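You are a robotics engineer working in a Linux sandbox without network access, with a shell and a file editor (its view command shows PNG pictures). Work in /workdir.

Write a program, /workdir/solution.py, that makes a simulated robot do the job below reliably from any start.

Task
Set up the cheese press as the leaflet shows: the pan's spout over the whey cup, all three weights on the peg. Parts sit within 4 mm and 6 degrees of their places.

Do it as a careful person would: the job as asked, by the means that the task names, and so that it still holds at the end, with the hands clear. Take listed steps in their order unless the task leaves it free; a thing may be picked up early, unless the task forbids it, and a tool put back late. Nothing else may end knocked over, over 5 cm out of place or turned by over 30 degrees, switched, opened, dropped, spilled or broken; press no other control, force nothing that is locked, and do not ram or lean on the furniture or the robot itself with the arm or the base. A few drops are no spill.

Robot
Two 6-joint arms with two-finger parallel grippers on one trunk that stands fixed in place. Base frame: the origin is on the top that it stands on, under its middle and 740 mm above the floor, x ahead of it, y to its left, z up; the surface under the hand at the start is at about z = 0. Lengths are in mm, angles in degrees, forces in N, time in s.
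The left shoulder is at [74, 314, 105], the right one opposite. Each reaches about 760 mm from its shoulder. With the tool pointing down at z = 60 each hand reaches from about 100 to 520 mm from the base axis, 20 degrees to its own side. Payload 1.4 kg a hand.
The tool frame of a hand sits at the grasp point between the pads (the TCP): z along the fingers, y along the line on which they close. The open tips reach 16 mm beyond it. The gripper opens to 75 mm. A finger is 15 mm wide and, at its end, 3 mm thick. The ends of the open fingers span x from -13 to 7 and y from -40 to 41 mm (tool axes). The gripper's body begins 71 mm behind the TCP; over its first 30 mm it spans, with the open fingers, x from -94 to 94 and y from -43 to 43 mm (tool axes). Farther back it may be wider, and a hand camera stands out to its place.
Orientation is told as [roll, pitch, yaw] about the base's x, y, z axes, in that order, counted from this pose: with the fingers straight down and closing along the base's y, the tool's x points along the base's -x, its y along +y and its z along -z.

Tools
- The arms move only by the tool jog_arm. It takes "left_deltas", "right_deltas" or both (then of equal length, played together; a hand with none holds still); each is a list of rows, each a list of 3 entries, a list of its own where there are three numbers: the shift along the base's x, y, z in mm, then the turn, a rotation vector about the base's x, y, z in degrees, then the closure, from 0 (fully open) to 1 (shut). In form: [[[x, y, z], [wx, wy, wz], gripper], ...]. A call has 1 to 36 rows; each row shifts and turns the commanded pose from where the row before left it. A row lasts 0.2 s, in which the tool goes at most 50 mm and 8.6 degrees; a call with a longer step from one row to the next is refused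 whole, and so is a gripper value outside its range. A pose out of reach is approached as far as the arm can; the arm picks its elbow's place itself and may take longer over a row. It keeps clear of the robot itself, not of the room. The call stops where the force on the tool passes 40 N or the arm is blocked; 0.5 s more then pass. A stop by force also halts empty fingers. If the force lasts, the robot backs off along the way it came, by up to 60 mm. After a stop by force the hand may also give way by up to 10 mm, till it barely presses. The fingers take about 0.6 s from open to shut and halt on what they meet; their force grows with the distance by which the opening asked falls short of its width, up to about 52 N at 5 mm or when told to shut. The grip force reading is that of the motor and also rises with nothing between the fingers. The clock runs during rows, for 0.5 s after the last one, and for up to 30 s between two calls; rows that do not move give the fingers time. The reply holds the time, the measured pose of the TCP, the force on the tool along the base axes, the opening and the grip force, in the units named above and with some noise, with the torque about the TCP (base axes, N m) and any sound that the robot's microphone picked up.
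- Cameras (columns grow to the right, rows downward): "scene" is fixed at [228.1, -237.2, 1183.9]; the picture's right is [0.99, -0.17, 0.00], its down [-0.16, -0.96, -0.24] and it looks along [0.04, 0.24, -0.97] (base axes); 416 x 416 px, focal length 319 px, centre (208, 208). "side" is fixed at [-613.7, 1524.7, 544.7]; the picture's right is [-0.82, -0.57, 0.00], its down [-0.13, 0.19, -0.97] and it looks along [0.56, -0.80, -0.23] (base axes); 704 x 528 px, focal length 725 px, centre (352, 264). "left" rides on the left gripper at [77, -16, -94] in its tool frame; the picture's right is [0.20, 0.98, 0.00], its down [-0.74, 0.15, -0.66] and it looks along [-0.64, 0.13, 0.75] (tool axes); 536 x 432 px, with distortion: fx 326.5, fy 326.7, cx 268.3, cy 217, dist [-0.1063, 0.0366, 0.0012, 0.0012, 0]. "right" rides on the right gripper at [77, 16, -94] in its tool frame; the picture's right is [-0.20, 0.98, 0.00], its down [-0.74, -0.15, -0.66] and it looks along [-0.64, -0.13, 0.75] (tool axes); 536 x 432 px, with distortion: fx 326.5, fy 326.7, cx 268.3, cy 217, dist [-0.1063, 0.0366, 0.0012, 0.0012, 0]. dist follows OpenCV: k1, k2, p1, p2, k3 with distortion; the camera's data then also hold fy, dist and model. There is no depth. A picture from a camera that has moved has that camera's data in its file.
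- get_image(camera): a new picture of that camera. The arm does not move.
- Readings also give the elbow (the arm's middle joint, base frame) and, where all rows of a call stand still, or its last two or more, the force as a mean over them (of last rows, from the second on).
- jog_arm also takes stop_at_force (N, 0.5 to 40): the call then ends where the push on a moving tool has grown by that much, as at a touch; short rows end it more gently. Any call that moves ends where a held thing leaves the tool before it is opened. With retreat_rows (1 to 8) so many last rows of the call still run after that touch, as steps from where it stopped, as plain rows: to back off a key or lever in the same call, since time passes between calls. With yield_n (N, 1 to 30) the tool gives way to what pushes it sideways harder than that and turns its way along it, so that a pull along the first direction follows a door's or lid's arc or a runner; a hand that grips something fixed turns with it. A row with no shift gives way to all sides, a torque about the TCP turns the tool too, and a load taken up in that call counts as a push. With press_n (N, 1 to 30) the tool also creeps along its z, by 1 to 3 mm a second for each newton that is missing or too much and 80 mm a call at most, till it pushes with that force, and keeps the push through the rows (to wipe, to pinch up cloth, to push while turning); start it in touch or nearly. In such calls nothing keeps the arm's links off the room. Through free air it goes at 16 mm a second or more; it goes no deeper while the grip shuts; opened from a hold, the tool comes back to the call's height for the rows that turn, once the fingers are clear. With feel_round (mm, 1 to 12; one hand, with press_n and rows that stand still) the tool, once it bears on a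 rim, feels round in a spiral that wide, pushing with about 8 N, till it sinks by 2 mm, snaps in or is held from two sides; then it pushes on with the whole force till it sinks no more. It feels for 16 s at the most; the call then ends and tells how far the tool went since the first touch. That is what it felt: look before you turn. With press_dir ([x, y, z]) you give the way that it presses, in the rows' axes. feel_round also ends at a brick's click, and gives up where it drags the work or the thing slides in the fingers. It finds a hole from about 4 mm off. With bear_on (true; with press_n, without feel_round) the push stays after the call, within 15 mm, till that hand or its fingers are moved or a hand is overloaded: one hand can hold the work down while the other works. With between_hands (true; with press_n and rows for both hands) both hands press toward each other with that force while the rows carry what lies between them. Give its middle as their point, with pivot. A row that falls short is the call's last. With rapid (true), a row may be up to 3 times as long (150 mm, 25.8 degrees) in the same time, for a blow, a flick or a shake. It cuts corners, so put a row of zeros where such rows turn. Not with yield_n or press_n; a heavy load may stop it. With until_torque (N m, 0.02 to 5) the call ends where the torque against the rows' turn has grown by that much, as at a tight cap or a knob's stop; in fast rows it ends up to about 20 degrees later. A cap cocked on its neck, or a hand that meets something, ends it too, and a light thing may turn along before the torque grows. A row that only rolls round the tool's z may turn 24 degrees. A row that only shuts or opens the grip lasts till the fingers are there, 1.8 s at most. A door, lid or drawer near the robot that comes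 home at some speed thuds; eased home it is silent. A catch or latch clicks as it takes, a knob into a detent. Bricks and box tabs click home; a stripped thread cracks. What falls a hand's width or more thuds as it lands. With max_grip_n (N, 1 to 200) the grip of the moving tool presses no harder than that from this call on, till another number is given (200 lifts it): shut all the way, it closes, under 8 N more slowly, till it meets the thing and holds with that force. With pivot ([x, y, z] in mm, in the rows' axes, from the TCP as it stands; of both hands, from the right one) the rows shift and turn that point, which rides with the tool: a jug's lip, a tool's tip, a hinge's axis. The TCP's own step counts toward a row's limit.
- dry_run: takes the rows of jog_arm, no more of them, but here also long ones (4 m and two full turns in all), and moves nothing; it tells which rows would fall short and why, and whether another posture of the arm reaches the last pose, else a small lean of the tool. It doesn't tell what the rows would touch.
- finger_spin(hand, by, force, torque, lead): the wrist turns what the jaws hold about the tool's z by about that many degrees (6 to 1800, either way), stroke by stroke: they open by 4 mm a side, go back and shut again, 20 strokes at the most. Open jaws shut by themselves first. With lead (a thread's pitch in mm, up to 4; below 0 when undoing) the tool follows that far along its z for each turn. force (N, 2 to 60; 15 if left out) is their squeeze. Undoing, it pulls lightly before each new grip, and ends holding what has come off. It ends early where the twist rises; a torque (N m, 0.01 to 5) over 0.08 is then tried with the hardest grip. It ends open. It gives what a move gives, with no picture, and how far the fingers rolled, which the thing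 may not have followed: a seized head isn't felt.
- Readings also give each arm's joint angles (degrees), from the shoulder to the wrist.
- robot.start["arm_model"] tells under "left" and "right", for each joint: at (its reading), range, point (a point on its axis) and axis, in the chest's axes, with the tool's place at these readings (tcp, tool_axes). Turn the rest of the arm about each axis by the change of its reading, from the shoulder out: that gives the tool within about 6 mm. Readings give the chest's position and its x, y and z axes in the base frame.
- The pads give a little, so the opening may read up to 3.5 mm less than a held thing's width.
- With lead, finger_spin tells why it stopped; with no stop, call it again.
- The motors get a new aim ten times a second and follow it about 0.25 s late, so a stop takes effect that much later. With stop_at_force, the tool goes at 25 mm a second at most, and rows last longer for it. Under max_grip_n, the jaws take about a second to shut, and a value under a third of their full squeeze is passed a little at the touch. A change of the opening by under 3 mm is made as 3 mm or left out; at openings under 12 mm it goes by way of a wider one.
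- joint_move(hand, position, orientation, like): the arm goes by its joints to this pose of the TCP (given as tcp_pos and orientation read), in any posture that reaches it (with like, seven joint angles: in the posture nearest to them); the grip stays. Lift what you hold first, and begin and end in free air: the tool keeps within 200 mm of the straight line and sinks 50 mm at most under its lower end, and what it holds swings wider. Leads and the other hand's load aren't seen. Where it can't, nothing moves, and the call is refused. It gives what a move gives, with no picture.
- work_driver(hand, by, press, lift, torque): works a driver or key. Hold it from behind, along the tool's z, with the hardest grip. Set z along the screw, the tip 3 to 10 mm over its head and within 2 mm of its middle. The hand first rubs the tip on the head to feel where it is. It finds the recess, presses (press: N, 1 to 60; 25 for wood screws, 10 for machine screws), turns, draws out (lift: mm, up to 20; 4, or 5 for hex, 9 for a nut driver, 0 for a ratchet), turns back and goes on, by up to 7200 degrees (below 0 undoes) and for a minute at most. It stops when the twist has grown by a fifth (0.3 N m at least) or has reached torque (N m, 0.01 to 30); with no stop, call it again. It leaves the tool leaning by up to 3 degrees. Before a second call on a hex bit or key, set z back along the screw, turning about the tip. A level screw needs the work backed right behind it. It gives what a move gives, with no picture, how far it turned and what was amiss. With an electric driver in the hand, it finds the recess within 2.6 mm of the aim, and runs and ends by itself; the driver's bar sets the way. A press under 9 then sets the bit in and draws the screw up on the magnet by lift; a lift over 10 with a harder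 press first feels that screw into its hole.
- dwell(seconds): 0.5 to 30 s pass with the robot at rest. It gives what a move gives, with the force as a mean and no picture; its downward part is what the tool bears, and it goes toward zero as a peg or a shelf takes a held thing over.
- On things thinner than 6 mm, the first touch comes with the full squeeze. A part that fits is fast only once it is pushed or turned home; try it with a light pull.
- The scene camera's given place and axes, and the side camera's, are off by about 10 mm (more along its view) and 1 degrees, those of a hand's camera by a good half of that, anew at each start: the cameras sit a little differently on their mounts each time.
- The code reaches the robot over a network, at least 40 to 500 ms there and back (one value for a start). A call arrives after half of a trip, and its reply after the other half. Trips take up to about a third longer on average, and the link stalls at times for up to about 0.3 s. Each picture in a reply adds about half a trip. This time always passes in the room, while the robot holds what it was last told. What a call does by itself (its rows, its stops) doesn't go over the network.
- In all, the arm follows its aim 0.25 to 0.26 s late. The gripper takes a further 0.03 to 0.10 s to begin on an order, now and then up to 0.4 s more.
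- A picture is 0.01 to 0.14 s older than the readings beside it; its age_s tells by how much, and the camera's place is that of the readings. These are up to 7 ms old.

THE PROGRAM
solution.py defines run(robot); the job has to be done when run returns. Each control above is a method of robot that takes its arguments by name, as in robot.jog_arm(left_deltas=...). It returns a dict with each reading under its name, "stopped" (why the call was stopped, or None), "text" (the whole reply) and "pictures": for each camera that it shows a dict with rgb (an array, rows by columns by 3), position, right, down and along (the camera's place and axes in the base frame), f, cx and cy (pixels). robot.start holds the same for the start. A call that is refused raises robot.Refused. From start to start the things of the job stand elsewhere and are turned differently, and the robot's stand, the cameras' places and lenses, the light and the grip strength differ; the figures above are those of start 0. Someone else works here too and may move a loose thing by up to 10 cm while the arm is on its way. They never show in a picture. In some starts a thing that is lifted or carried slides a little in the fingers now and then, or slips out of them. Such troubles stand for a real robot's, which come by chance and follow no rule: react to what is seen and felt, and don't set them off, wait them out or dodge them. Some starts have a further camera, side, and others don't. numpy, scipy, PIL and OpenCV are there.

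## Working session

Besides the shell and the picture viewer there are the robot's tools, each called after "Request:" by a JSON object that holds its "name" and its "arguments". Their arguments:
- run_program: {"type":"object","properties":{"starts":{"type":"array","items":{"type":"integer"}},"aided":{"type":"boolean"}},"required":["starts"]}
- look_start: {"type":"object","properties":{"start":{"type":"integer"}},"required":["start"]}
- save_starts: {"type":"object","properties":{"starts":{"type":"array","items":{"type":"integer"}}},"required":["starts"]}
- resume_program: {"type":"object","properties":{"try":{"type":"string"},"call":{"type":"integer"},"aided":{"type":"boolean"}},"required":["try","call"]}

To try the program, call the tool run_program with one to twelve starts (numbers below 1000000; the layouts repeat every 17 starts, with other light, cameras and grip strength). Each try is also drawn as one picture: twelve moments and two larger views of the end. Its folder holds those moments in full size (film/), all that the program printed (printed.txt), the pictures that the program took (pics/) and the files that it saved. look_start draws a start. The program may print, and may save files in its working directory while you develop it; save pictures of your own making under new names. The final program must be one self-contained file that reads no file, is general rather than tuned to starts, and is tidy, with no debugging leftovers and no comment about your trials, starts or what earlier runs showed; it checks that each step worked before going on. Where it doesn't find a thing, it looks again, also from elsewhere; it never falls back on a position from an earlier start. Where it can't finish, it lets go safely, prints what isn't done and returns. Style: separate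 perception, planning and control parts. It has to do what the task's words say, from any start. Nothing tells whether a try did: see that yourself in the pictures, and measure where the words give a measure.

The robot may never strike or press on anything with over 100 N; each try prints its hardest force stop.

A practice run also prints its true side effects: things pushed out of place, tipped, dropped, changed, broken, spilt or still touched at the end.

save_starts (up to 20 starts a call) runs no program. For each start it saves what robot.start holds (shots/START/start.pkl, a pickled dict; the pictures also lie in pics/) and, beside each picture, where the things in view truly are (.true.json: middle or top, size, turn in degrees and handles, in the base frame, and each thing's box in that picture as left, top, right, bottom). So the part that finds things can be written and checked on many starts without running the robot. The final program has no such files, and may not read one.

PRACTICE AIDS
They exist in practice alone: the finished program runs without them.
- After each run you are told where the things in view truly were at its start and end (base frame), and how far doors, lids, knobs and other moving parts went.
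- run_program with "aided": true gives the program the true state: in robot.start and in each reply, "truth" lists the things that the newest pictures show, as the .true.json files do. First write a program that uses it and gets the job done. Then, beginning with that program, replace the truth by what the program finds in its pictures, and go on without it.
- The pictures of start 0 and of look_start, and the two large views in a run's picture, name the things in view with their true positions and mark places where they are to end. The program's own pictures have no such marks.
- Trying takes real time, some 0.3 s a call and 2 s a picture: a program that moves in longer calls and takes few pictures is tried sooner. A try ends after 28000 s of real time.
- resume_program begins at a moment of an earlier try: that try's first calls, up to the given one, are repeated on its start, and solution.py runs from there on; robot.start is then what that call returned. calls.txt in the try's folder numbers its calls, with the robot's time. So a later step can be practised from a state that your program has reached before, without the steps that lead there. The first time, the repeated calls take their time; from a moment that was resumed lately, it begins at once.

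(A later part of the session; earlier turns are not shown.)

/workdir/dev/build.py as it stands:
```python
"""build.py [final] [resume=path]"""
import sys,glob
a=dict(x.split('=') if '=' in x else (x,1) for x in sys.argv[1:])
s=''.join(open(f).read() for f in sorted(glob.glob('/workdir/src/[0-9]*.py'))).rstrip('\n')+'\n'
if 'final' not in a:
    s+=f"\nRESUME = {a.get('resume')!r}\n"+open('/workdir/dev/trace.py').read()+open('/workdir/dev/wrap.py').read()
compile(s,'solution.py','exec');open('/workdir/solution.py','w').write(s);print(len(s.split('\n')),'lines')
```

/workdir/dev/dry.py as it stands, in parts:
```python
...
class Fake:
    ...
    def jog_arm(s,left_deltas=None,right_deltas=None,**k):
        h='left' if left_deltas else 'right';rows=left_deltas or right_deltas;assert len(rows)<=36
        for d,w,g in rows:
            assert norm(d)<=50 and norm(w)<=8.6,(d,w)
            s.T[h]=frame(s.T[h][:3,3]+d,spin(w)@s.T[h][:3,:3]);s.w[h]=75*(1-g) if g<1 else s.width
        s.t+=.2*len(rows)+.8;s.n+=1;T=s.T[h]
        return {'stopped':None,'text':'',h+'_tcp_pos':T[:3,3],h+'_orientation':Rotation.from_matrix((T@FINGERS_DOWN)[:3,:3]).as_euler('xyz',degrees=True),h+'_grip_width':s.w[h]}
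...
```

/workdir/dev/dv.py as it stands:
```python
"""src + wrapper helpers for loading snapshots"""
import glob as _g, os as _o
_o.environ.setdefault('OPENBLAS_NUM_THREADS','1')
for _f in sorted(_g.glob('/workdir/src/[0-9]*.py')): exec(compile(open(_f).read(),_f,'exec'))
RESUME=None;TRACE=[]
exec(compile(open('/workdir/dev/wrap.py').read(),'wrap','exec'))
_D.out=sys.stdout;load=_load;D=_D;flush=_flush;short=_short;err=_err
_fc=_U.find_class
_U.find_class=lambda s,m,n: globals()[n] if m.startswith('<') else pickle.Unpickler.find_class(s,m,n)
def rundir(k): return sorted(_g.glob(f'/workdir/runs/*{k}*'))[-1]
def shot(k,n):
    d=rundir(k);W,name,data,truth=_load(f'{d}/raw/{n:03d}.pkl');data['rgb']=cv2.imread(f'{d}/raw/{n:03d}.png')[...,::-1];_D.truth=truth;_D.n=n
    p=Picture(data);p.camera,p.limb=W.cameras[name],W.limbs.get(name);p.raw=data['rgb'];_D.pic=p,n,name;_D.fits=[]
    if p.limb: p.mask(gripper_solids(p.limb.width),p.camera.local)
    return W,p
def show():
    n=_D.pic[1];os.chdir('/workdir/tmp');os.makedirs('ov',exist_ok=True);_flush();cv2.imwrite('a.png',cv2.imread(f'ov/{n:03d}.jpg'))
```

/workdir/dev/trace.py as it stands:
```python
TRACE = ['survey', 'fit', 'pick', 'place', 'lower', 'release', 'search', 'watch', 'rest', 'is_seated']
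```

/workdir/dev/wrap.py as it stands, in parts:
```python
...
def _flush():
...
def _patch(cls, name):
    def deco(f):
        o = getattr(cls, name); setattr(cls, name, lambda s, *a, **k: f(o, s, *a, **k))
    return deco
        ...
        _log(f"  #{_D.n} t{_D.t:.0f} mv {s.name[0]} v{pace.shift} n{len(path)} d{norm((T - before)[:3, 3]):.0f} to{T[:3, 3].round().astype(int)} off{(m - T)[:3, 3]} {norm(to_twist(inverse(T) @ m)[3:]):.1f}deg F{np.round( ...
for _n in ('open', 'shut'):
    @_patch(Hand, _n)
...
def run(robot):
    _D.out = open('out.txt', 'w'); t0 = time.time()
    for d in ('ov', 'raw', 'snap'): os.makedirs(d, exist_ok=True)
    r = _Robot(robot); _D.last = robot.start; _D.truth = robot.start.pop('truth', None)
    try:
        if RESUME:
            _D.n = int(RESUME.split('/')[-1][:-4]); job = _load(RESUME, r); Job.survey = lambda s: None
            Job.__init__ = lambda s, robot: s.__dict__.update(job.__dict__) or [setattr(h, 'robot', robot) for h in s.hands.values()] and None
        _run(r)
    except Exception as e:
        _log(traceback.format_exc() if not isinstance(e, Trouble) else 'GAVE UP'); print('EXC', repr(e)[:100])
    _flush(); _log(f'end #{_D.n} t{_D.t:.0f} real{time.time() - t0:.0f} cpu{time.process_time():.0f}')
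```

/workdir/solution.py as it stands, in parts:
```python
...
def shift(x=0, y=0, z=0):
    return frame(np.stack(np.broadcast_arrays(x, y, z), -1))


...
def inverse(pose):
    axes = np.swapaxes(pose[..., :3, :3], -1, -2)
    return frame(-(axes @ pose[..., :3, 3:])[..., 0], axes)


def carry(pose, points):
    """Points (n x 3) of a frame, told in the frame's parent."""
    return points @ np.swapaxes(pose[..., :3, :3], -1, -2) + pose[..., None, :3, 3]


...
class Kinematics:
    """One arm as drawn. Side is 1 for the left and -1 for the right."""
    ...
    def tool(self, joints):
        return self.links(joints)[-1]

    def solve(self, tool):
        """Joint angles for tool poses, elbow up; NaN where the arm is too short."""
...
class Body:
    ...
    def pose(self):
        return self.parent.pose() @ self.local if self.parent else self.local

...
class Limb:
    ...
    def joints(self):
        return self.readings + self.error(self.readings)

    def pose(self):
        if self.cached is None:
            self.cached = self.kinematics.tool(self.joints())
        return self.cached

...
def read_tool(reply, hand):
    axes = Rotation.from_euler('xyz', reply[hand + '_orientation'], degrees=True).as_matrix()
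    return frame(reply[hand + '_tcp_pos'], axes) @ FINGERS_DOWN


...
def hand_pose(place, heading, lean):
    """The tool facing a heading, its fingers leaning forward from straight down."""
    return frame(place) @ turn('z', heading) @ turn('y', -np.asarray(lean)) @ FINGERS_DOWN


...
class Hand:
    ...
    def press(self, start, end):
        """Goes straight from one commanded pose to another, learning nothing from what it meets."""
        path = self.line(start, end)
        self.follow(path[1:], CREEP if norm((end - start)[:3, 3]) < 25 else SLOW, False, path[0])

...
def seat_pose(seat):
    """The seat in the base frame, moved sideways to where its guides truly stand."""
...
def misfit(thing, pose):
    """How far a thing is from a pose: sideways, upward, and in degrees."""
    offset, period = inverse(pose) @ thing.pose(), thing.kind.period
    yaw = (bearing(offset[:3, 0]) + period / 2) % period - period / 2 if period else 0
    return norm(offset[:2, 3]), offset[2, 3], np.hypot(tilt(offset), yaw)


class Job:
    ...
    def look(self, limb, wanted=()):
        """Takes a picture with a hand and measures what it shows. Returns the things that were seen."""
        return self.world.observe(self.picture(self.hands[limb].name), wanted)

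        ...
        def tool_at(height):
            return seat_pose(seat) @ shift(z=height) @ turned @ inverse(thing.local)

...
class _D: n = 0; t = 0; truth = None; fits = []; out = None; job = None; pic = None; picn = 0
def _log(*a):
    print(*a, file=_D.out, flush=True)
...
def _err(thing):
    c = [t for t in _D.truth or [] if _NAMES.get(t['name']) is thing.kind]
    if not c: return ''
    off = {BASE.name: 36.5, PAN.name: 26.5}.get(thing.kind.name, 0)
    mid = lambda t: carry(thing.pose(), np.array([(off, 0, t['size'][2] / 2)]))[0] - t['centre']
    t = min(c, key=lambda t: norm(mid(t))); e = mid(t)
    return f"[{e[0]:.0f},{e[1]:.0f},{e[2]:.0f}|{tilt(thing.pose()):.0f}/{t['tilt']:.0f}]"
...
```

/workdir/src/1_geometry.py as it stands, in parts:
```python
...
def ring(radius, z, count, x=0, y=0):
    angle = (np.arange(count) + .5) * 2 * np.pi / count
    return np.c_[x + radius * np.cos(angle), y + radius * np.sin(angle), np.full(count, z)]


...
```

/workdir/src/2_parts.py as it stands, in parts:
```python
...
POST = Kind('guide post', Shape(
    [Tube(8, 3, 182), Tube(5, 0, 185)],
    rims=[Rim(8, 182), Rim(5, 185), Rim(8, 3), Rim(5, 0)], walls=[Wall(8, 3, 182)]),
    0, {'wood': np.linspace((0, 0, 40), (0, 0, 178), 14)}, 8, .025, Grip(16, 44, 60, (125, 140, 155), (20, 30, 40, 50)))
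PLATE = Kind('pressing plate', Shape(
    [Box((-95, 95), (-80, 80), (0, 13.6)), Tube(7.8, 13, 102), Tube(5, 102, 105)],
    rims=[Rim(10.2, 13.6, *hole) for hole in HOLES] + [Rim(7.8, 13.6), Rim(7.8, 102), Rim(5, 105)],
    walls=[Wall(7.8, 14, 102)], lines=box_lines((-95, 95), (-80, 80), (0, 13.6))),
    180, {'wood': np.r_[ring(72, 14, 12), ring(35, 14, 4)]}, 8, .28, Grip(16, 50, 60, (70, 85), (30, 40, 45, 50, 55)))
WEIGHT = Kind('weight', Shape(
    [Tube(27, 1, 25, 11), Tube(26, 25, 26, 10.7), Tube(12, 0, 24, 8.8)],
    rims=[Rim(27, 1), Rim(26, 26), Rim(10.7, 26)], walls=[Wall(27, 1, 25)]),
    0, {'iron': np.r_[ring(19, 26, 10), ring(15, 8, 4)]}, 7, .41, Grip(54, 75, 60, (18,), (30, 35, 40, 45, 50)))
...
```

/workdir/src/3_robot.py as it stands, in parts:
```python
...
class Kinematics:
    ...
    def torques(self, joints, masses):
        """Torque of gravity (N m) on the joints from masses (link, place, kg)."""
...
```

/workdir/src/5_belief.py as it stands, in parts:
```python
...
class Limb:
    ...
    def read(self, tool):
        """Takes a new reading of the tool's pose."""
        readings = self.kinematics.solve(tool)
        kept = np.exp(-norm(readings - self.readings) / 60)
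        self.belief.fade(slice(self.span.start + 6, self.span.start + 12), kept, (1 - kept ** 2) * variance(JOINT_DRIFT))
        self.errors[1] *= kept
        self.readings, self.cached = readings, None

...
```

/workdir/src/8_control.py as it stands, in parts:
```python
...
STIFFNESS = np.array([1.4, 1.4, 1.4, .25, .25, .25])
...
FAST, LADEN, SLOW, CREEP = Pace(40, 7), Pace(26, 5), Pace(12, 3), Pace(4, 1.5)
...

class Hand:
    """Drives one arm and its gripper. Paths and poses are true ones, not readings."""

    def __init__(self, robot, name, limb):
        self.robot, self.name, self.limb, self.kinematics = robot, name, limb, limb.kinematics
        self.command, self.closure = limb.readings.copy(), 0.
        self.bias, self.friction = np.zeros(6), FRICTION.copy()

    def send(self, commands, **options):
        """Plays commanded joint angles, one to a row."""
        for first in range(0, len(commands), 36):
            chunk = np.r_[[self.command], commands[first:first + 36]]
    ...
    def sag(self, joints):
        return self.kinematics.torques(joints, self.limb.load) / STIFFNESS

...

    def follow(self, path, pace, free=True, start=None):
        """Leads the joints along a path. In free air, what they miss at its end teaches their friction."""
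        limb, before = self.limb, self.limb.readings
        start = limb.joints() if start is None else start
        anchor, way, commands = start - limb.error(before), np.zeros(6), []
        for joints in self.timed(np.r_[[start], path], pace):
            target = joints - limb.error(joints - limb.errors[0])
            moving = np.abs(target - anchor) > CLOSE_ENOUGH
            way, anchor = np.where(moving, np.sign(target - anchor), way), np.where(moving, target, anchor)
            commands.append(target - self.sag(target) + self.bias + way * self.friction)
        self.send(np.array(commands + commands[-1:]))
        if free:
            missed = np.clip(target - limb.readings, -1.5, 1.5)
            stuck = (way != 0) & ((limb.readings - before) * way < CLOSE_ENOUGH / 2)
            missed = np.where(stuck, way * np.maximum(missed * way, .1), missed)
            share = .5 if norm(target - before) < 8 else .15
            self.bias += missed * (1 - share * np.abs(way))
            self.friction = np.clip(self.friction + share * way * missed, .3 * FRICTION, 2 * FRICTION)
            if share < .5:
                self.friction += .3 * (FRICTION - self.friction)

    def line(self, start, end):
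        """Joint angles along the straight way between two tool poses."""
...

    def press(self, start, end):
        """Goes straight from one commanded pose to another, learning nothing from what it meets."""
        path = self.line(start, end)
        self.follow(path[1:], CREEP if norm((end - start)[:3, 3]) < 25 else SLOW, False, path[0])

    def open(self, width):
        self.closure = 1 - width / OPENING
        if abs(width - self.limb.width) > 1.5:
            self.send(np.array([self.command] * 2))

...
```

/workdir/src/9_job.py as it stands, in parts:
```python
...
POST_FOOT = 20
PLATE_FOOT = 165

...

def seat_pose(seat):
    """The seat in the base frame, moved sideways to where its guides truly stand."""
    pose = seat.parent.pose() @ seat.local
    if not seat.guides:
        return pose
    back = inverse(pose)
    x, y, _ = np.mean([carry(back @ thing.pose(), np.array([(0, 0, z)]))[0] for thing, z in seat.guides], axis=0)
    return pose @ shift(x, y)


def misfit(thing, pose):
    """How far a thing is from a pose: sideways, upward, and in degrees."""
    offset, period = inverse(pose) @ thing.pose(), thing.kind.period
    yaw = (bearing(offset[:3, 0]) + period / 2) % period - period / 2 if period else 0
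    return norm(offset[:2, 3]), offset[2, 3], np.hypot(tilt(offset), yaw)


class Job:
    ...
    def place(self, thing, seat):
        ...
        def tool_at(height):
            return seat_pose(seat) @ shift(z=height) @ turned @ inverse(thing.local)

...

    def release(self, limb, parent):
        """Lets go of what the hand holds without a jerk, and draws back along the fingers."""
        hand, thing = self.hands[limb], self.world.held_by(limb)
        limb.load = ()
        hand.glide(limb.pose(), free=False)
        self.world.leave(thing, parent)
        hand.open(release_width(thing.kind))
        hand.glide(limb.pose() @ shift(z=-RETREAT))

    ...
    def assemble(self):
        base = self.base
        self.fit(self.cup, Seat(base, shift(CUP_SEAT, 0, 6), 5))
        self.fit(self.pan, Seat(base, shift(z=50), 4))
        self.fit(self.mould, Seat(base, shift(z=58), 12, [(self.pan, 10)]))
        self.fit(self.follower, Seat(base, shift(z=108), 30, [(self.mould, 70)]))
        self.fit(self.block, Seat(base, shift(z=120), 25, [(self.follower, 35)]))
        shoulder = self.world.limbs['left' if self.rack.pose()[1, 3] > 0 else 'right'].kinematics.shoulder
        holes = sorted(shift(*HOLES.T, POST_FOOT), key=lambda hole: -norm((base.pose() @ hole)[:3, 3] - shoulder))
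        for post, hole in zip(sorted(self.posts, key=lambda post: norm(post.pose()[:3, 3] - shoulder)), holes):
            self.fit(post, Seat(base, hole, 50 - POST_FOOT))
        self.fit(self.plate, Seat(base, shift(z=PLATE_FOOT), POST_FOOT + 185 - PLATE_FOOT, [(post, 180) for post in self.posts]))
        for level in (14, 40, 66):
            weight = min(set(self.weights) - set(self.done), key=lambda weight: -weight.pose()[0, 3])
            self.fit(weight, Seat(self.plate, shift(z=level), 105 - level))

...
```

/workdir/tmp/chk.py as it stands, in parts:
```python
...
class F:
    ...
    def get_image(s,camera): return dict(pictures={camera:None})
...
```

```bash
cd /workdir && sed -n '/^lower mou/,$p' runs/013_start1/out.txt | cut -c1-170 | sed -E 's/ wei[0-9]+[^ ]+//g' | head -120
```

```text
lower mou #151 t193
  #153 t195 mv r v4 n1 d9 to[364 132 136] off[ 0.2 -0.1 -3.7] 0.4deg F[ 3  4 -2] 
  #155 t197 mv r v4 n1 d4 to[364 132 128] off[0.2 0.2 0.3] 0.3deg F[ 5  5 -1] 
  #157 t199 mv r v4 n1 d5 to[364 132 123] off[1.7 1.6 4.9] 1.0deg F[2 4 2] 
above -0.9529661408639214
  lower -> True
release right bas #157 t199
  #159 t200 mv r v12 n1 d0 to[366 133 128] off[ 1.2 -0.3  1.2] 0.4deg F[4 6 9] 
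  #160 open r (19,) -> w18.9 f0.0
  #162 t203 mv r v12 n5 d45 to[350 109 162] off[ 0.5  1.1 -2.9] 0.2deg F[3 4 2] 
  #163 see r: bas61/149d2[2,-0,0|0/0] pan62/178d1[2,-0,0|0/0] mou59/313d5[2,-2,1|1/0] pla73/144d1[2,-2,2|0/0]
  #164 see l: bas60/348d1[2,-1,0|0/0] pan70/178d0[2,-0,0|0/0] mou53/146d1[3,-2,1|1/0] cup59/84d0[2,-1,0|0/0] pos58/67d0[4,
is_seated mou #164 t203
  is_seated -> True [ 0.7 -0.9  0.6]
fit fol #164 t203
pick fol #164 t203
  #165 open r (44,) -> w43.9 f0.1
  #167 t212 mv r v40 n2 d507 to[ 389 -390   89] off[ 3.4 -2.4  4.2] 0.9deg F[-1  2  1] 
  #168 see r: fol69/245d5[-0,-3,1|1/0] blo52/110d2[-1,-2,3|12/13]
  #170 t215 mv r v12 n4 d34 to[ 409 -393   63] off[-2. -0. -1.] 0.2deg F[ 0 -1  1] 
  #171 see r: fol62/283d2[0,-2,1|1/0] blo49/92d0[-1,-1,3|12/13]
  #173 t218 mv r v12 n4 d32 to[ 430 -397   39] off[1.  1.5 0.4] 0.4deg F[-4  0  0] 
  #175 t218 mv r v12 n1 d2 to[ 430 -397   39] off[-0.4 -0.3 -0.9] 0.1deg F[ 3 -1  0] 
  #176 shut r (40,) -> w20.7 f36.3
  #178 t222 mv r v12 n4 d38 to[ 429 -397   76] off[-2.3  1.1 -2.8] 0.5deg F[ 0  0 -3] 
  #179 see r: fol49/292d1[-0,-2,1|1/0] blo46/117d1[-1,-1,3|11/13]
  move right value 2.15 lean 40 grasp [ 0.  0. 30.] held [-0.4 -0.  28.9]
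place fol #179 t222
  #181 t230 mv r v26 n3 d520 to[401 111 182] off[ 4.2 -1.8  4.2] 0.7deg F[-7 -9 -6] 
watch left #181 t230
  #183 t233 mv l v40 n1 d88 to[245 214 270] off[ 0.4 -1.2 -2.2] 1.0deg F[-1  0 -2] 
  #183 open l (75,) -> w75.1 f0.1
  watch -> True
  #184 see r: fol55/291d0[3,-0,-0|1/0] mou43/190d1[2,-2,1|1/0] pla79/73d1[2,-2,1|0/0] pos52/59d1[4,-0,-1|1/0]
  #185 see l: bas57/213d2[2,-1,-0|0/0] pan74/164d1[2,-0,0|0/0] mou47/125d1[2,-2,1|1/0] fol44/98d0[2,-0,-0|1/0] cup53/80d0[2,-0,0|0/0]
  #187 t236 mv r v12 n1 d9 to[401 111 178] off[-0.8  1.9 -1.2] 0.2deg F[3 3 2] 
  #189 t238 mv r v12 n1 d2 to[401 111 178] off[-1.9 -0.7  0.3] 0.5deg F[-3 -4 -3] 
  #190 see r: fol54/293d0[2,-0,1|1/2] mou44/176d1[2,-2,1|1/0] pla79/77d2[2,-2,1|0/0] pos44/56d0[4,-0,-0|1/0]
  #191 see l: bas55/211d0[2,-1,-0|0/0] pan73/164d0[2,-0,0|0/0] mou48/117d1[2,-1,1|1/0] fol46/96d0[2,-1,1|1/2] cup54/80d0[2,-0,0|0/0]
  #193 t241 mv r v12 n1 d3 to[401 111 178] off[-0.2  0.5  0. ] 0.2deg F[ 0  1 -1] 
  #194 see r: fol54/294d0[2,-1,1|0/1] mou48/179d1[2,-1,1|1/0] pla78/77d1[2,-2,1|1/0] pos45/55d0[4,0,-0|1/0]
  #195 see l: bas56/212d0[2,-1,-0|0/0] pan74/163d0[2,-0,0|0/0] mou50/117d0[2,-1,1|1/0] fol46/97d0[2,-1,1|0/1] cup56/80d0[2,-0,0|0/0]
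  #197 t244 mv r v12 n1 d9 to[401 111 170] off[-1.1  0.5 -3.2] 0.7deg F[4 6 3] 
  #199 t245 mv r v12 n1 d3 to[401 111 170] off[-0.2  0.2 -1.6] 0.1deg F[3 4 1] 
lower fol #199 t245
  #201 t247 mv r v4 n1 d6 to[401 111 162] off[-1.4 -0.5  2.4] 0.1deg F[3 4 2] 
  #203 t249 mv r v4 n1 d11 to[401 111 154] off[-1.4 -0.2  2.7] 0.2deg F[4 5 2] 
  #205 t251 mv r v4 n3 d26 to[401 111 131] off[0.4 1.5 9.9] 1.6deg F[1 2 2] 
above 3.9194596193760134
  lower -> True
release right bas #205 t251
  #207 t252 mv r v12 n1 d0 to[402 112 141] off[-0.4  0.4  0.3] 0.1deg F[4 6 4] 
  #208 open r (38,) -> w37.6 f0.1
  #210 t256 mv r v12 n5 d45 to[383  89 175] off[1.4 1.  3.8] 0.9deg F[2 3 1] 
  #211 see r: bas77/61d0[2,-0,-0|0/0] pan76/57d0[2,-0,0|0/0] mou55/270d1[2,-1,1|1/0] fol55/115d3[4,0,-0|1/0] pla74/82d0[2,-2,2|1/0]
  #212 see l: bas56/210d0[2,-0,-0|0/0] pan74/165d1[2,-0,0|0/0] mou50/161d0[2,-1,1|1/0] fol59/62d1[3,-0,-0|0/0] cup55/80d0[2,-0,0|0/0]
is_seated fol #212 t256
  is_seated -> True [3.  3.3 0.4]
fit blo #212 t256
pick blo #212 t256
  #213 open r (75,) -> w74.7 f0.0
  #215 t265 mv r v40 n3 d608 to[ 400 -510   85] off[-2.6  1.8 -3.4] 0.6deg F[0 1 2] 
  #216 see r: blo57/149d3[-2,-1,2|11/13]
  #218 t268 mv r v12 n4 d33 to[ 419 -521   59] off[-1.6  2.8 -1.7] 0.6deg F[-3  1  0] 
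  #220 t269 mv r v12 n1 d4 to[ 419 -521   59] off[ 0.6 -1.   0.2] 0.3deg F[-2  2  0] 
  #221 see r: blo46/182d1[-2,-1,2|11/13]
  #223 t272 mv r v12 n4 d31 to[ 438 -533   36] off[ 0.3  1.2 -0.3] 0.3deg F[-3  1  0] 
  #224 shut r (40,) -> w50.9 f35.4
  #226 t276 mv r v12 n4 d38 to[ 440 -533   75] off[-0.  -1.   0.2] 0.1deg F[ 0  0 -4] 
  #227 see r: blo53/134d4[-4,0,2|11/13]
  move right value 1.32 lean 50 grasp [ 0.  0. 29.] held [ 2.6 -2.3 30.5]
place blo #227 t276
  #231 t286 mv r v26 n4 d662 to[405 116 190] off[ 1.2 -2.3  0. ] 0.4deg F[-1  0  1] 
watch left #231 t286
  #231 open l (75,) -> w75.1 f0.1
  watch -> True
  #232 see r: mou53/236d1[2,-1,1|1/0] fol59/158d1[3,-0,-0|0/0] blo55/145d1[1,-3,2|2/2] pla83/53d1[2,-2,2|1/0] pos44/63d0[4,0,-0|1/0]
  #233 see l: bas55/207d0[2,-1,-0|0/0] pan75/163d0[2,-0,0|0/0] mou49/140d0[2,-1,1|1/0] fol43/52d0[3,-0,-0|0/0] ~blo34/59d1[1,-3,2|2/2] cup53/80d0[2,-0,0|0/0]
  #235 t289 mv r v12 n1 d4 to[406 116 187] off[ 1.8 -1.1 -5.6] 0.6deg F[4 3 1] 
  #237 t291 mv r v12 n1 d6 to[406 116 187] off[ 0.9 -0.8 -1.8] 0.2deg F[ 1  1 -3] 
  #238 see r: mou50/268d2[2,-2,1|1/0] fol59/130d1[3,-0,-0|0/0] blo53/132d1[1,-2,1|1/1] pla82/52d0[2,-2,2|1/0] pos47/61d0[4,1,-0|2/0]
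  #239 see l: bas56/207d0[1,-1,-0|0/0] pan75/163d0[2,-0,0|0/0] mou50/137d0[2,-1,1|1/0] blo45/58d0[1,-2,1|1/1] cup54/80d0[1,-0,0|0/0]
  #241 t293 mv r v12 n1 d5 to[404 115 187] off[0.9 1.  4.2] 0.6deg F[4 3 1] 
  #243 t295 mv r v12 n1 d4 to[404 115 187] off[ 0.8 -2.3 -3.8] 0.6deg F[0 1 2] 
  #244 see r: mou47/276d2[2,-1,1|1/0] fol59/125d0[3,-0,-0|0/0] blo54/129d0[2,-2,1|1/1] pla83/53d1[2,-2,2|1/0] pos52/59d0[4,1,-0|2/0]
  #245 see l: bas54/208d0[1,-1,-0|0/0] pan75/163d0[2,-0,0|0/0] mou51/137d0[2,-1,1|1/0] ~blo34/59d0[2,-2,1|1/1] cup53/80d0[1,-0,0|0/0]
  #247 t298 mv r v12 n1 d5 to[404 115 179] off[0.2 0.6 1.2] 0.5deg F[3 4 0] 
lower blo #247 t298
  #249 t299 mv r v4 n1 d9 to[404 115 171] off[-0.2  0.8  5.8] 0.7deg F[2 4 2] 
  #251 t301 mv r v4 n1 d14 to[404 115 163] off[ 0.9  2.4 12.2] 1.5deg F[1 2 5] 
above 24.209658111880728
  lower -> False
  #253 t303 mv r v12 n2 d12 to[404 115 187] off[1.2 0.4 3.3] 0.8deg F[-3 -4 -4] 
  #254 see r: mou50/248d1[1,-2,1|1/0] fol52/152d1[2,-1,-0|0/0] blo55/133d2[1,-3,1|2/3] pos50/63d0[5,1,-0|2/0]
  #255 see l: bas55/207d0[1,-1,-0|0/0] pan75/165d0[2,-1,0|0/0] mou42/139d1[1,-2,1|1/0] blo43/60d1[1,-2,1|2/3] cup55/80d0[1,-0,0|0/0]
  #257 t306 mv r v12 n1 d4 to[404 115 187] off[ 1.  -0.7  0.1] 0.3deg F[6 7 3] 
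  #258 see r: mou49/298d1[1,-2,1|1/0] fol54/147d1[2,-1,-0|0/0] blo59/132d0[1,-2,1|2/2] pos50/57d0[5,2,-0|2/0]
  #259 see l: bas53/208d0[1,-1,-0|0/0] pan74/164d0[2,-1,0|0/0] mou43/137d1[1,-2,1|1/0] blo44/60d1[2,-1,0|2/1] cup54/80d0[1,-0,0|0/0]
  #261 t308 mv r v12 n1 d7 to[404 115 179] off[ 0.  -0.3  1.5] 0.2deg F[4 5 1] 
lower blo #261 t308
  #263 t310 mv r v4 n1 d9 to[404 115 171] off[0.3 0.1 3.7] 0.3deg F[2 3 2] 
  #265 t312 mv r v4 n1 d12 to[404 115 163] off[ 0.8  1.8 10.3] 1.0deg F[1 0 4] 
above 22.25150498923597
  lower -> False
  #267 t313 mv r v12 n2 d14 to[404 115 187] off[1.  0.3 1.5] 0.6deg F[-3 -3 -4] 
  #268 see r: mou52/259d1[1,-2,1|1/0] fol55/153d1[1,-1,-0|0/0] blo60/132d2[2,-3,1|4/3] pos51/57d0[5,2,-0|2/0]
  #269 see l: bas56/208d0[1,-0,-0|0/0] pan74/164d0[2,-1,0|0/0] mou41/139d0[2,-2,1|1/0] blo45/61d1[2,-2,1|4/3] cup55/80d0[1,-0,0|0/0]
  #271 t317 mv r v12 n1 d3 to[404 114 187] off[ 0.7 -0.4  1.3] 0.2deg F[2 3 1] 
  #272 see r: mou47/301d0[2,-2,1|1/0] fol55/151d1[1,-1,-0|1/0] blo60/133d2[1,-3,-0|2/1] pos53/51d0[5,3,-0|2/0]
  #273 see l: bas55/207d0[1,-0,-0|0/0] pan74/165d0[2,-1,0|0/0] mou41/138d0[2,-2,1|1/0] ~blo32/60d1[1,-3,-0|2/1] cup56/80d0[1,-0,0|0/0]
  #275 t320 mv r v12 n1 d8 to[404 115 180] off[-0.3  0.7 -0.8] 0.1deg F[3 3 0] 
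lower blo #275 t320
  #277 t322 mv r v4 n1 d7 to[404 115 172] off[1.5 2.3 4.1] 0.9deg F[1 2 3] 
  #279 t324 mv r v4 n1 d12 to[404 115 164] off[ 2.3  3.7 10.9] 2.2deg F[0 1 3] 
above 22.90136555858814
  lower -> False
  #281 t325 mv r v12 n2 d14 to[404 115 188] off[0.5 0.9 0.2] 0.7deg F[ 0  0 -3] 
TROUBLE in place: Trouble('the pusher block would not go in') @['place']
GAVE UP
end #281 t325 real296 cpu38
```

```bash
cd /workdir && ls tmp pics | head -50; python3 - <<'E'
import cv2,numpy as np
a=[cv2.imread(f'/workdir/runs/013_start1/{k}/{n:03d}.{e}')[::-1,::-1] for k,n,e in (('raw',211,'png'),('raw',212,'png'),('raw',254,'png'),('raw',255,'png'))]
a=[cv2.resize(i,(700,564),interpolation=cv2.INTER_CUBIC) for i in a]
cv2.imwrite('/workdir/tmp/a.png',np.vstack([np.hstack(a[:2]),np.hstack(a[2:])]))
E
```

```text
pics:

tmp:
a.png
b.png
cal.pkl
cams.pkl
chk.py
d1.txt
d2.txt
dbg.py
fits.pkl
m0.png
m1.png
m2.png
s0.png
sf.py
```

View /workdir/tmp/a.png

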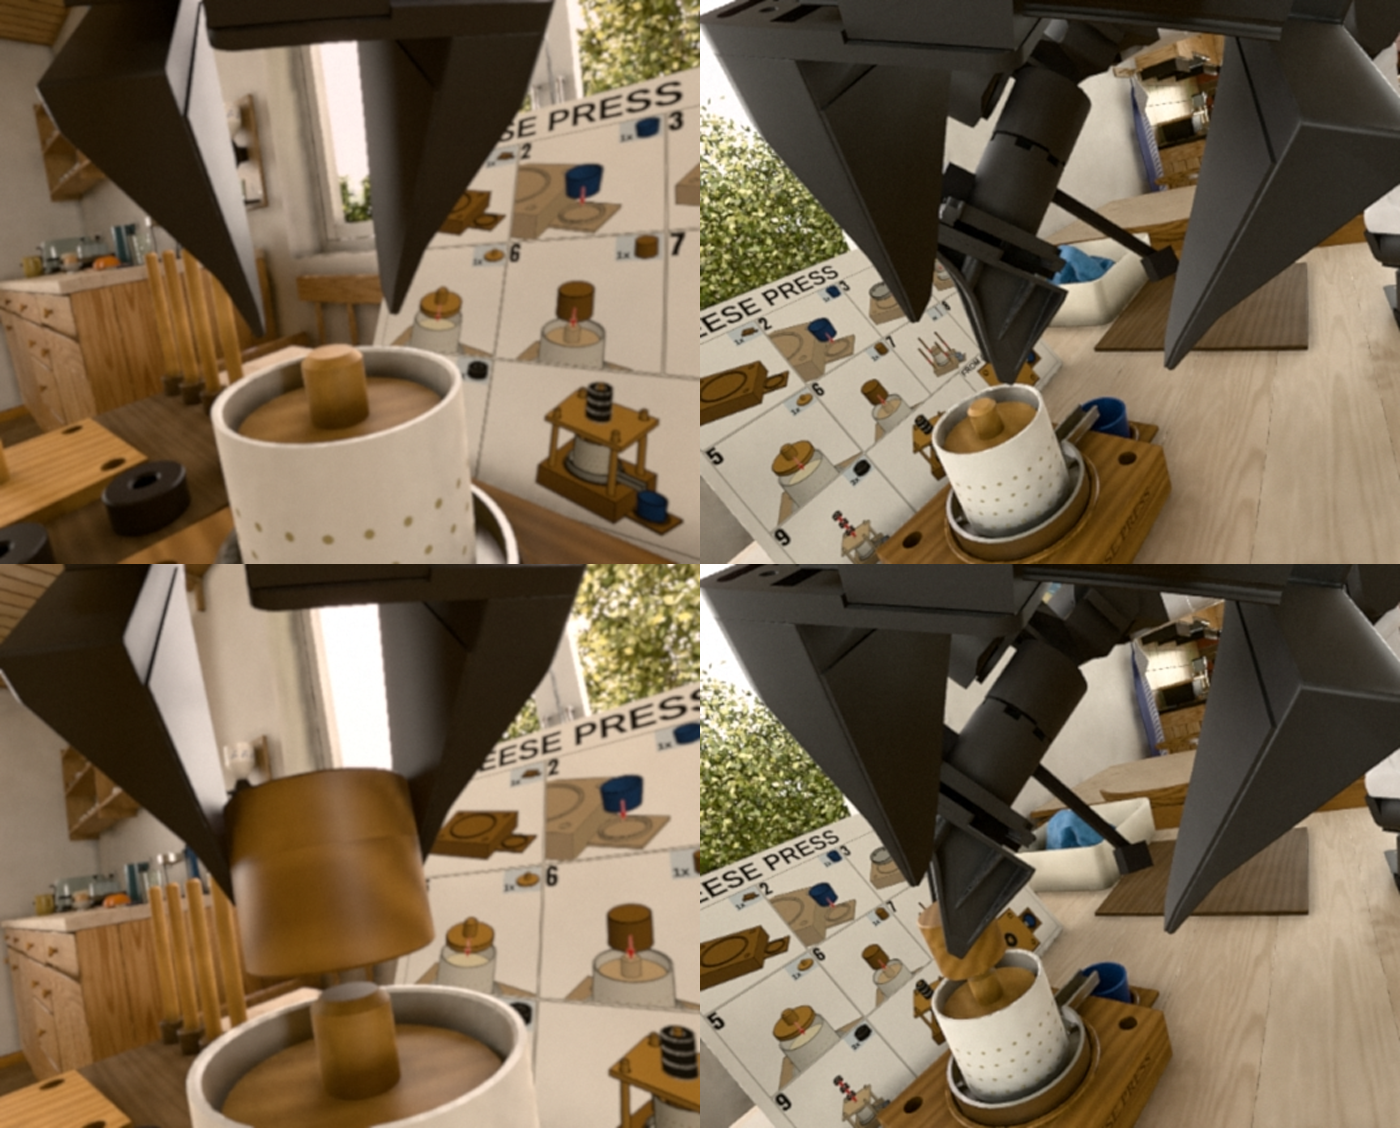

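```bash
cd /workdir && cat src/[1-9]_*.py > solution.py && cat >> solution.py <<'E'

def run(robot):
    k=Kinematics(-1);q=k.solve(read_tool(robot.start,'right'))
    def go(k,h,q,q2,g):
        P=k.tool(np.linspace(q,q2,20))
        r=robot.jog_arm(**{h+'_deltas':[[list(b[:3,3]-a[:3,3]),list(Rotation.from_matrix(b[:3,:3]@a[:3,:3].T).as_rotvec(degrees=True)),g] for a,b in zip(P,P[1:])]})
    q2=k.solve(shift(z=50)@k.tool(q));go(k,'right',q,q2,1);q=q2
    for i,(p,hd,lean) in enumerate([((380,0,330),80,90),((370,10,350),100,110)]):
        q2=k.solve(hand_pose(p,hd,lean));print(q2.round());go(k,'right',q,q2,1);q=q2
        cv2.imwrite(f'u{i}.png',robot.get_image(camera='left')['pictures']['left']['rgb'][::-1,::-1,::-1])
        cv2.imwrite(f's{i}.png',robot.get_image(camera='side')['pictures']['side']['rgb'][...,::-1])
E
python3 - <<'E'
import sys;sys.path.insert(0,'/workdir/dev')
from dv import *
W,p=shot('013',273);L,R=W.limbs.values();print(L.camera.pose(),R.joints())
for p,hd,lean in [((380,0,330),80,90),((370,10,350),100,110)]:
    T=hand_pose(p,hd,lean);print(R.kinematics.solve(T),carry(inverse(L.camera.pose()),T[None,:3,3]))
E
```

```text
[[  0.8  -0.1   0.5 177.5]
 [  0.5  -0.4  -0.8 305.2]
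 [  0.3   0.9  -0.3 306.3]
 [  0.    0.    0.    1. ]] [49.4 17.9 88.1 14.1 86.8 -1.8]
[ 25.1  -5.4 107.7 -12.3  35.1   0. ] [[ 28.4 118.  346.4]]
[ 22.6  16.1 107.9 -93.2  23.5  56.9] [[ 30.4 133.6 327.6]]
```

```bash
cd /workdir && sed -i 's/((370,10,350),100,110)/((370,10,350),85,112)/' solution.py
```

```text
(no output)
```

Request:
{"name": "resume_program", "arguments": {"try": "013_start1", "call": 281}}

```text
start 1: the program ran to its end; ended at 339 s after 7 calls; force stops 0; side effects: curd pusher is still touched; picture: runs/014_start1/film.png
truly, at the start (base frame, mm): cheese press base middle [395.0, 76.0, 27.0], turned -97.0 degrees; guide post middle [505.0, 550.0, 101.0], turned -90.0 degrees; guide post middle [505.0, 495.0, 101.0], turned -90.0 degrees; guide post middle [505.0, 440.0, 101.0], turned -90.0 degrees; guide post middle [505.0, 385.0, 101.0], turned -90.0 degrees; whey cup middle [210.0, -462.0, 28.0], turned -7.0 degrees; drip pan middle [248.0, -215.0, 18.0], turned -56.0 degrees; filled cheese mould middle [420.0, -280.0, 48.0], turned -90.0 degrees; round follower middle [430.0, -395.0, 27.0], turned -90.0 degrees; pusher block middle [440.0, -530.0, 28.0], turned -143.0 degrees; pressing plate middle [303.0, 447.0, 61.0], turned 3.0 degrees; iron weight middle [290.0, 313.0, 21.0], turned -90.0 degrees; iron weight middle [380.0, 313.0, 21.0], turned -90.0 degrees; iron weight middle [470.0, 313.0, 21.0], turned -90.0 degrees; right press board middle [345.0, -365.0, 4.0], turned -90.0 degrees; left press board middle [390.0, 425.0, 17.0], turned -90.0 degrees
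truly, at the end (base frame, mm): cheese press base middle [395.0, 76.0, 27.0], turned -97.0 degrees; guide post middle [505.0, 550.0, 101.0], turned -90.0 degrees; guide post middle [505.0, 495.0, 101.0], turned -90.0 degrees; guide post middle [505.0, 440.0, 101.0], turned -90.0 degrees; guide post middle [505.0, 385.0, 101.0], turned -90.0 degrees; whey cup middle [384.0, -14.0, 26.0], turned 136.0 degrees; drip pan middle [396.0, 86.0, 60.0], turned -97.0 degrees; filled cheese mould middle [401.0, 114.0, 96.0], turned -41.0 degrees; round follower middle [402.0, 115.0, 130.0], turned -27.0 degrees; pusher block middle [363.0, 16.0, 363.0], turned -12.0 degrees; pressing plate middle [303.0, 447.0, 61.0], turned 3.0 degrees; iron weight middle [290.0, 313.0, 21.0], turned -90.0 degrees; iron weight middle [380.0, 313.0, 21.0], turned -90.0 degrees; iron weight middle [470.0, 313.0, 21.0], turned -90.0 degrees; left press board middle [390.0, 425.0, 17.0], turned -90.0 degrees; cheese press leaflet middle [619.0, 37.0, 133.0], turned -88.0 degrees
[ 25.  -5. 108. -12.  35.   0.]
[ 25.   3. 121. -72.  37.  33.]
```

```bash
cd /workdir && python3 - <<'E'
import cv2,numpy as np
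a=[cv2.imread(f'/workdir/runs/014_start1/u{n}.png') for n in (0,1)]
a=[cv2.resize(i[20:260,130:400],None,fx=2.5,fy=2.5,interpolation=cv2.INTER_CUBIC) for i in a]
cv2.imwrite('/workdir/tmp/a.png',np.hstack(a))
E
```

```text
(no output)
```

View /workdir/tmp/a.png

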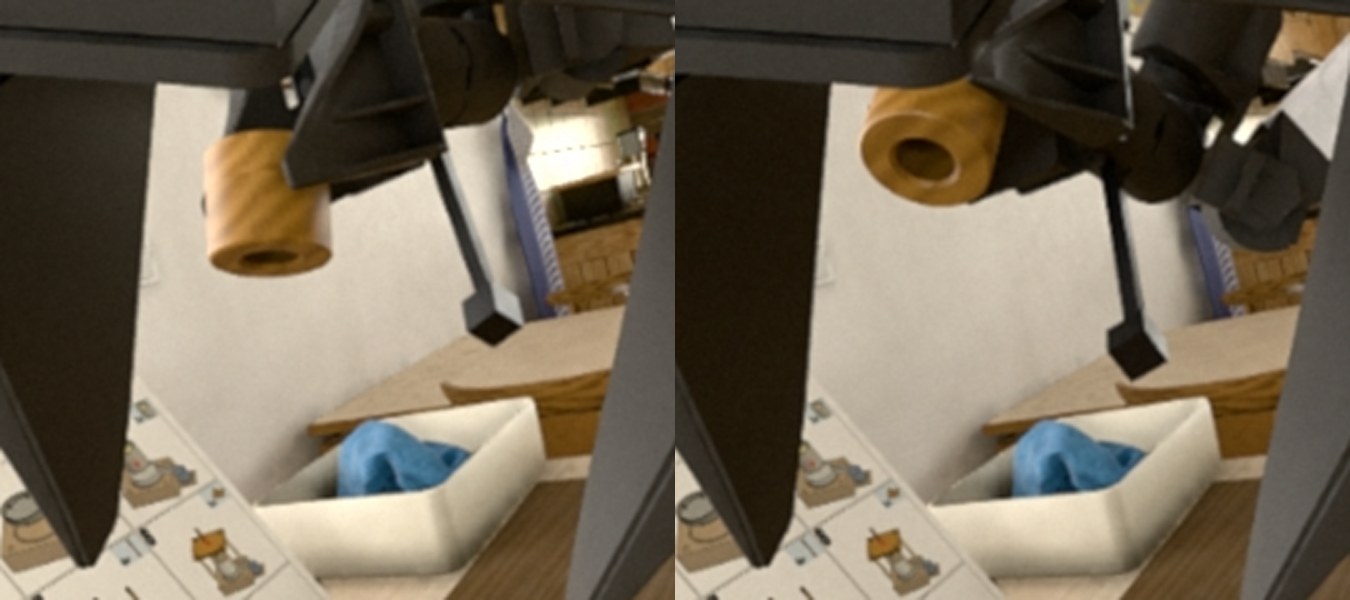

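```bash
cd /workdir && python3 dev/build.py resume=/workdir/runs/013_start1/snap/212.pkl && cat >> solution.py <<'E'

def lower(self, hand, thing, seat, tool_at):
    limb = hand.limb; (link, place, mass), = limb.load
    height = seat.entry + 3
    for F in (0, 0, 3, 6, 9, 12, 16, 20, 20, 24, 12, 0):
        limb.load = ((link, place, mass - F / 9.81),)
        lower = max(height - 5, 0)
        hand.press(tool_at(height), tool_at(lower)); limb.cached = None
        across, above, angle = misfit(thing, seat_pose(seat))
        raw = (limb.kinematics.tool(limb.readings + limb.errors[0]) @ thing.local)[2, 3]
        self.robot.get_image(camera='scene')
        _log('F', F, np.array([across, above, angle, raw]), _err(thing), [(t['centre'], t['tilt']) for t in _D.truth if t['name'] in ('pusher block', 'round follower')])
        height = min(above, height)
    self.look(limb, [thing])
    raise SystemError
Job.lower = lower
E
```

```text
1837 lines
```

Request:
{"name": "resume_program", "arguments": {"try": "013_start1", "call": 212, "aided": true}}

```text
start 1: the program ran to its end; ended at 307 s after 56 calls; force stops 0; side effects: curd pusher is still touched; picture: runs/015_start1/film.png
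truly, at the start (base frame, mm): cheese press base middle [395.0, 76.0, 27.0], turned -97.0 degrees; guide post middle [505.0, 550.0, 101.0], turned -90.0 degrees; guide post middle [505.0, 495.0, 101.0], turned -90.0 degrees; guide post middle [505.0, 440.0, 101.0], turned -90.0 degrees; guide post middle [505.0, 385.0, 101.0], turned -90.0 degrees; whey cup middle [210.0, -462.0, 28.0], turned -7.0 degrees; drip pan middle [248.0, -215.0, 18.0], turned -56.0 degrees; filled cheese mould middle [420.0, -280.0, 48.0], turned -90.0 degrees; round follower middle [430.0, -395.0, 27.0], turned -90.0 degrees; pusher block middle [440.0, -530.0, 28.0], turned -143.0 degrees; pressing plate middle [303.0, 447.0, 61.0], turned 3.0 degrees; iron weight middle [290.0, 313.0, 21.0], turned -90.0 degrees; iron weight middle [380.0, 313.0, 21.0], turned -90.0 degrees; iron weight middle [470.0, 313.0, 21.0], turned -90.0 degrees; right press board middle [345.0, -365.0, 4.0], turned -90.0 degrees; left press board middle [390.0, 425.0, 17.0], turned -90.0 degrees
truly, at the end (base frame, mm): cheese press base middle [395.0, 76.0, 27.0], turned -97.0 degrees; guide post middle [505.0, 550.0, 101.0], turned -90.0 degrees; guide post middle [505.0, 495.0, 101.0], turned -90.0 degrees; guide post middle [505.0, 440.0, 101.0], turned -90.0 degrees; guide post middle [505.0, 385.0, 101.0], turned -90.0 degrees; whey cup middle [384.0, -14.0, 26.0], turned 136.0 degrees; drip pan middle [396.0, 86.0, 60.0], turned -97.0 degrees; filled cheese mould middle [402.0, 114.0, 96.0], turned -41.0 degrees; round follower middle [404.0, 116.0, 130.0], turned -24.0 degrees; pusher block middle [405.0, 117.0, 146.0], turned -53.0 degrees; pressing plate middle [303.0, 447.0, 61.0], turned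 3.0 degrees; iron weight middle [290.0, 313.0, 21.0], turned -90.0 degrees; iron weight middle [380.0, 313.0, 21.0], turned -90.0 degrees; iron weight middle [470.0, 313.0, 21.0], turned -90.0 degrees; cheese press leaflet middle [619.0, 37.0, 133.0], turned -88.0 degrees; left press board middle [390.0, 425.0, 17.0], turned -90.0 degrees
EXC Stopped('the right arm stopped: stopped in row 5 (right hand): the arm was blocked; the commanded po
```

```bash
cd /workdir && tail -26 runs/015_start1/out.txt | cut -c1-330
```

```text
  #235 t286 mv r v12 n2 d10 to[406 117 188] off[ 1.1 -0.4 -0.9] 0.3deg F[0 2 1] 
  #236 see r: mou61/256d1[3,-1,1|0/0] fol60/138d1[3,-0,0|1/0] blo53/138d0[1,-2,2|2/1] pos46/65d0[5,0,-1|2/0] ~pos38/69d0[4,-0,-0|1/0]
  #237 see l: pan52/71d0[2,-0,0|0/0] mou56/119d0[3,-1,1|0/0] blo48/56d1[2,-1,2|2/1] cup61/80d0[2,-0,0|0/0]
  #239 t289 mv r v12 n1 d6 to[406 116 181] off[ 0.2  0.1 -2.6] 0.5deg F[4 4 2] 
  #241 t290 mv r v12 n1 d3 to[406 116 181] off[-0.8  0.5 -2.7] 0.3deg F[5 5 1] 
  #243 t291 mv r v12 n1 d3 to[406 116 181] off[ 0.8 -2.  -2.3] 0.5deg F[ 1  1 -1] 
  #245 t292 mv r v12 n1 d3 to[406 116 181] off[-0.2  0.8  1.8] 0.3deg F[ 0  0 -2] 
  #247 t294 mv r v4 n1 d7 to[406 116 176] off[0.7 0.8 4. ] 0.5deg F[3 5 1] 
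F 0 [  1.4  26.9   0.5 157.4] [-0,-1,1|0/0] [([401.0, 114.0, 130.0], 0), ([404.0, 116.0, 168.0], 0)]
  #250 t296 mv r v4 n1 d5 to[406 116 175] off[0.4 0.6 4.6] 0.5deg F[4 4 2] 
F 0 [  1.   26.5   0.5 157. ] [-0,-1,2|0/0] [([401.0, 114.0, 130.0], 0), ([404.0, 115.0, 167.0], 0)]
  #253 t298 mv r v4 n1 d5 to[406 116 174] off[-3.  -3.2 -4.6] 1.3deg F[1 1 2] 
F 3 [  5.1  17.1   1.3 145.2] [-0,-1,4|1/2] [([399.0, 111.0, 129.0], 0), ([400.0, 111.0, 156.0], 2)]
  #256 t299 mv r v4 n1 d7 to[406 116 165] off[-1.9 -1.8 -5.4] 1.3deg F[1 1 7] 
F 6 [  3.3   6.8   1.3 133. ] [0,-0,4|1/0] [([400.0, 112.0, 129.0], 0), ([401.0, 112.0, 145.0], 0)]
  #259 t301 mv r v4 n1 d6 to[406 116 155] off[1.1 1.9 5.5] 0.9deg F[-2 -2 11] 
F 9 [  2.7   7.3   0.9 131.4] [0,-0,5|1/0] [([403.0, 115.0, 129.0], 0), ([404.0, 116.0, 145.0], 0)]
  #262 t303 mv r v4 n1 d6 to[406 116 155] off[1.6 2.1 6.3] 1.4deg F[-3 -3 14] 
F 12 [  3.4   8.    1.4 130. ] [1,0,5|1/0] [([403.0, 115.0, 129.0], 0), ([404.0, 116.0, 145.0], 0)]
  #265 t304 mv r v4 n1 d7 to[406 116 155] off[2.  1.8 6.8] 1.6deg F[-2 -2 18] 
F 16 [  3.6   8.5   1.5 127.7] [1,-0,6|2/0] [([403.0, 115.0, 129.0], 0), ([404.0, 116.0, 145.0], 0)]
  #268 ! stopped in row 5 (right hand): the arm was blocked; the commanded pose is now the measured one ['stops so far: 1', 'stopped in row 5 (right hand): the arm was blocked; the commanded pose is now the measured one']
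  #268 t307 mv r v4 n1 d7 to[406 116 155] off[ 4.   5.2 16.4] 3.5deg F[-1 -1  2] 
TROUBLE in place: Stopped('the right arm stopped: stopped in row 5 (right hand): the arm was blocked; the commanded pose is now the measured one') @['place', 'lower', 'press', 'follow', 'send']
GAVE UP
end #268 t307 real94 cpu5
```

```bash
cd /workdir && python3 - <<'E'
s=open('src/9_job.py').read()
s=s.replace("shift(z=58), 12","shift(z=56), 14").replace("shift(z=108), 30","shift(z=111), 25").replace("shift(z=120), 25","shift(z=123), 25").replace("PLATE_FOOT = 165","PLATE_FOOT = 168")
a=s.index("def seat_pose");b=s.index("def misfit")
s=s[:a]+'''def seat_pose(seat, height=0):
    """A pose over the seat. At the entry it is in line with the guides, wherever they truly stand."""
    pose = seat.parent.pose() @ seat.local
    offsets = [carry(inverse(pose) @ thing.pose(), np.array([(0, 0, z)]))[0, :2] for thing, z in seat.guides]
    return pose @ shift(*np.mean(offsets or [(0, 0)], axis=0) * np.clip(1.5 * height / seat.entry, 0, 1), height)


'''+s[b:]
s=s.replace("return seat_pose(seat) @ shift(z=height) @ turned","return seat_pose(seat, height) @ turned")
a=s.index("    def lower");b=s.index("    def release")
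s=s[:a]+'''    def lower(self, hand, thing, seat, tool_at):
        """Lowers the thing in steps, pushing a little where it sticks. Returns whether it reached its seat."""
        above, push = misfit(thing, seat_pose(seat))[1], 0
        while above > 1.5 and push < 12:
            step = 6 if push or above > seat.entry - 10 or above < 12 else min(20, above - 6)
            hand.press(tool_at(max(above - step, -.5)), push, 1.5 * (push > 3))
            before, above = above, misfit(thing, seat_pose(seat))[1]
            push = push + 3 if before - above < 1.5 else max(push - 3, 0)
            _log('above', round(above, 1), push)
        return above < 4 or thing.kind in (POST, PLATE, WEIGHT) and above < seat.entry - 12

'''+s[b:]
open('src/9_job.py','w').write(s)
s=open('src/8_control.py').read()
a=s.index("    def press");b=s.index("    def open")
s=s[:a]+'''    def press(self, tool, push=0, wiggle=0):
        """Goes to a pose in touch with the work, pushing the load down (N) and circling (mm) if asked."""
        load = self.limb.load
        circle = [shift(*point) @ tool for point in ring(wiggle, 0, 6)] if wiggle else []
        path = np.r_[self.line(self.limb.pose(), tool)[1:], self.kinematics.solve(np.array(circle + [tool]))]
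        self.push = tuple((link, place, -push / 9.81) for link, place, _ in load)
        try:
            self.follow(path, CREEP, False)
        finally:
            self.push = ()

'''+s[b:]
s=s.replace("self.kinematics.torques(joints, self.limb.load) / STIFFNESS","self.kinematics.torques(joints, self.limb.load + self.push) / STIFFNESS")
s=s.replace("self.command, self.closure = limb.readings.copy(), 0.","self.command, self.closure, self.push = limb.readings.copy(), 0., ()").replace("class Hand:\n    \"\"\"Drives one arm and its gripper. Paths and poses are true ones, not readings.\"\"\"\n","class Hand:\n    \"\"\"Drives one arm and its gripper. Paths and poses are true ones, not readings.\"\"\"\n    push = ()\n")
s=s.replace("def follow(self, path, pace, free=True, start=None):","def follow(self, path, pace, free=True):").replace("        start = limb.joints() if start is None else start\n","        start = limb.joints()\n")
open('src/8_control.py','w').write(s)
s=open('dev/wrap.py').read()
s=s.replace("for _n in ('open', 'shut'):",'''_D.sends = []
@_patch(Hand, 'send')
def _(o, s, commands, **k):
    e = dict(h=s.name, n=_D.n, t0=_D.t, c0=s.command.copy(), q0=s.limb.readings.copy(), cs=np.array(commands), load=s.limb.load, bias=s.bias.copy(), fr=s.friction.copy(), who=[f.name for f in traceback.extract_stack()])
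    o(s, commands, **k); e.update(q=s.limb.readings.copy(), t=_D.t, F=_D.last[s.name + '_ft_force'], M=_D.last[s.name + '_ft_torque']); _D.sends.append(e)
for _n in ('open', 'shut'):''').replace("    _flush(); _log(f'end","    pickle.dump(_D.sends, open('sends.pkl', 'wb'))\n    _flush(); _log(f'end")
open('dev/wrap.py','w').write(s)
E
python3 dev/build.py resume=/workdir/runs/013_start1/snap/212.pkl
```

```text
1846 lines
```

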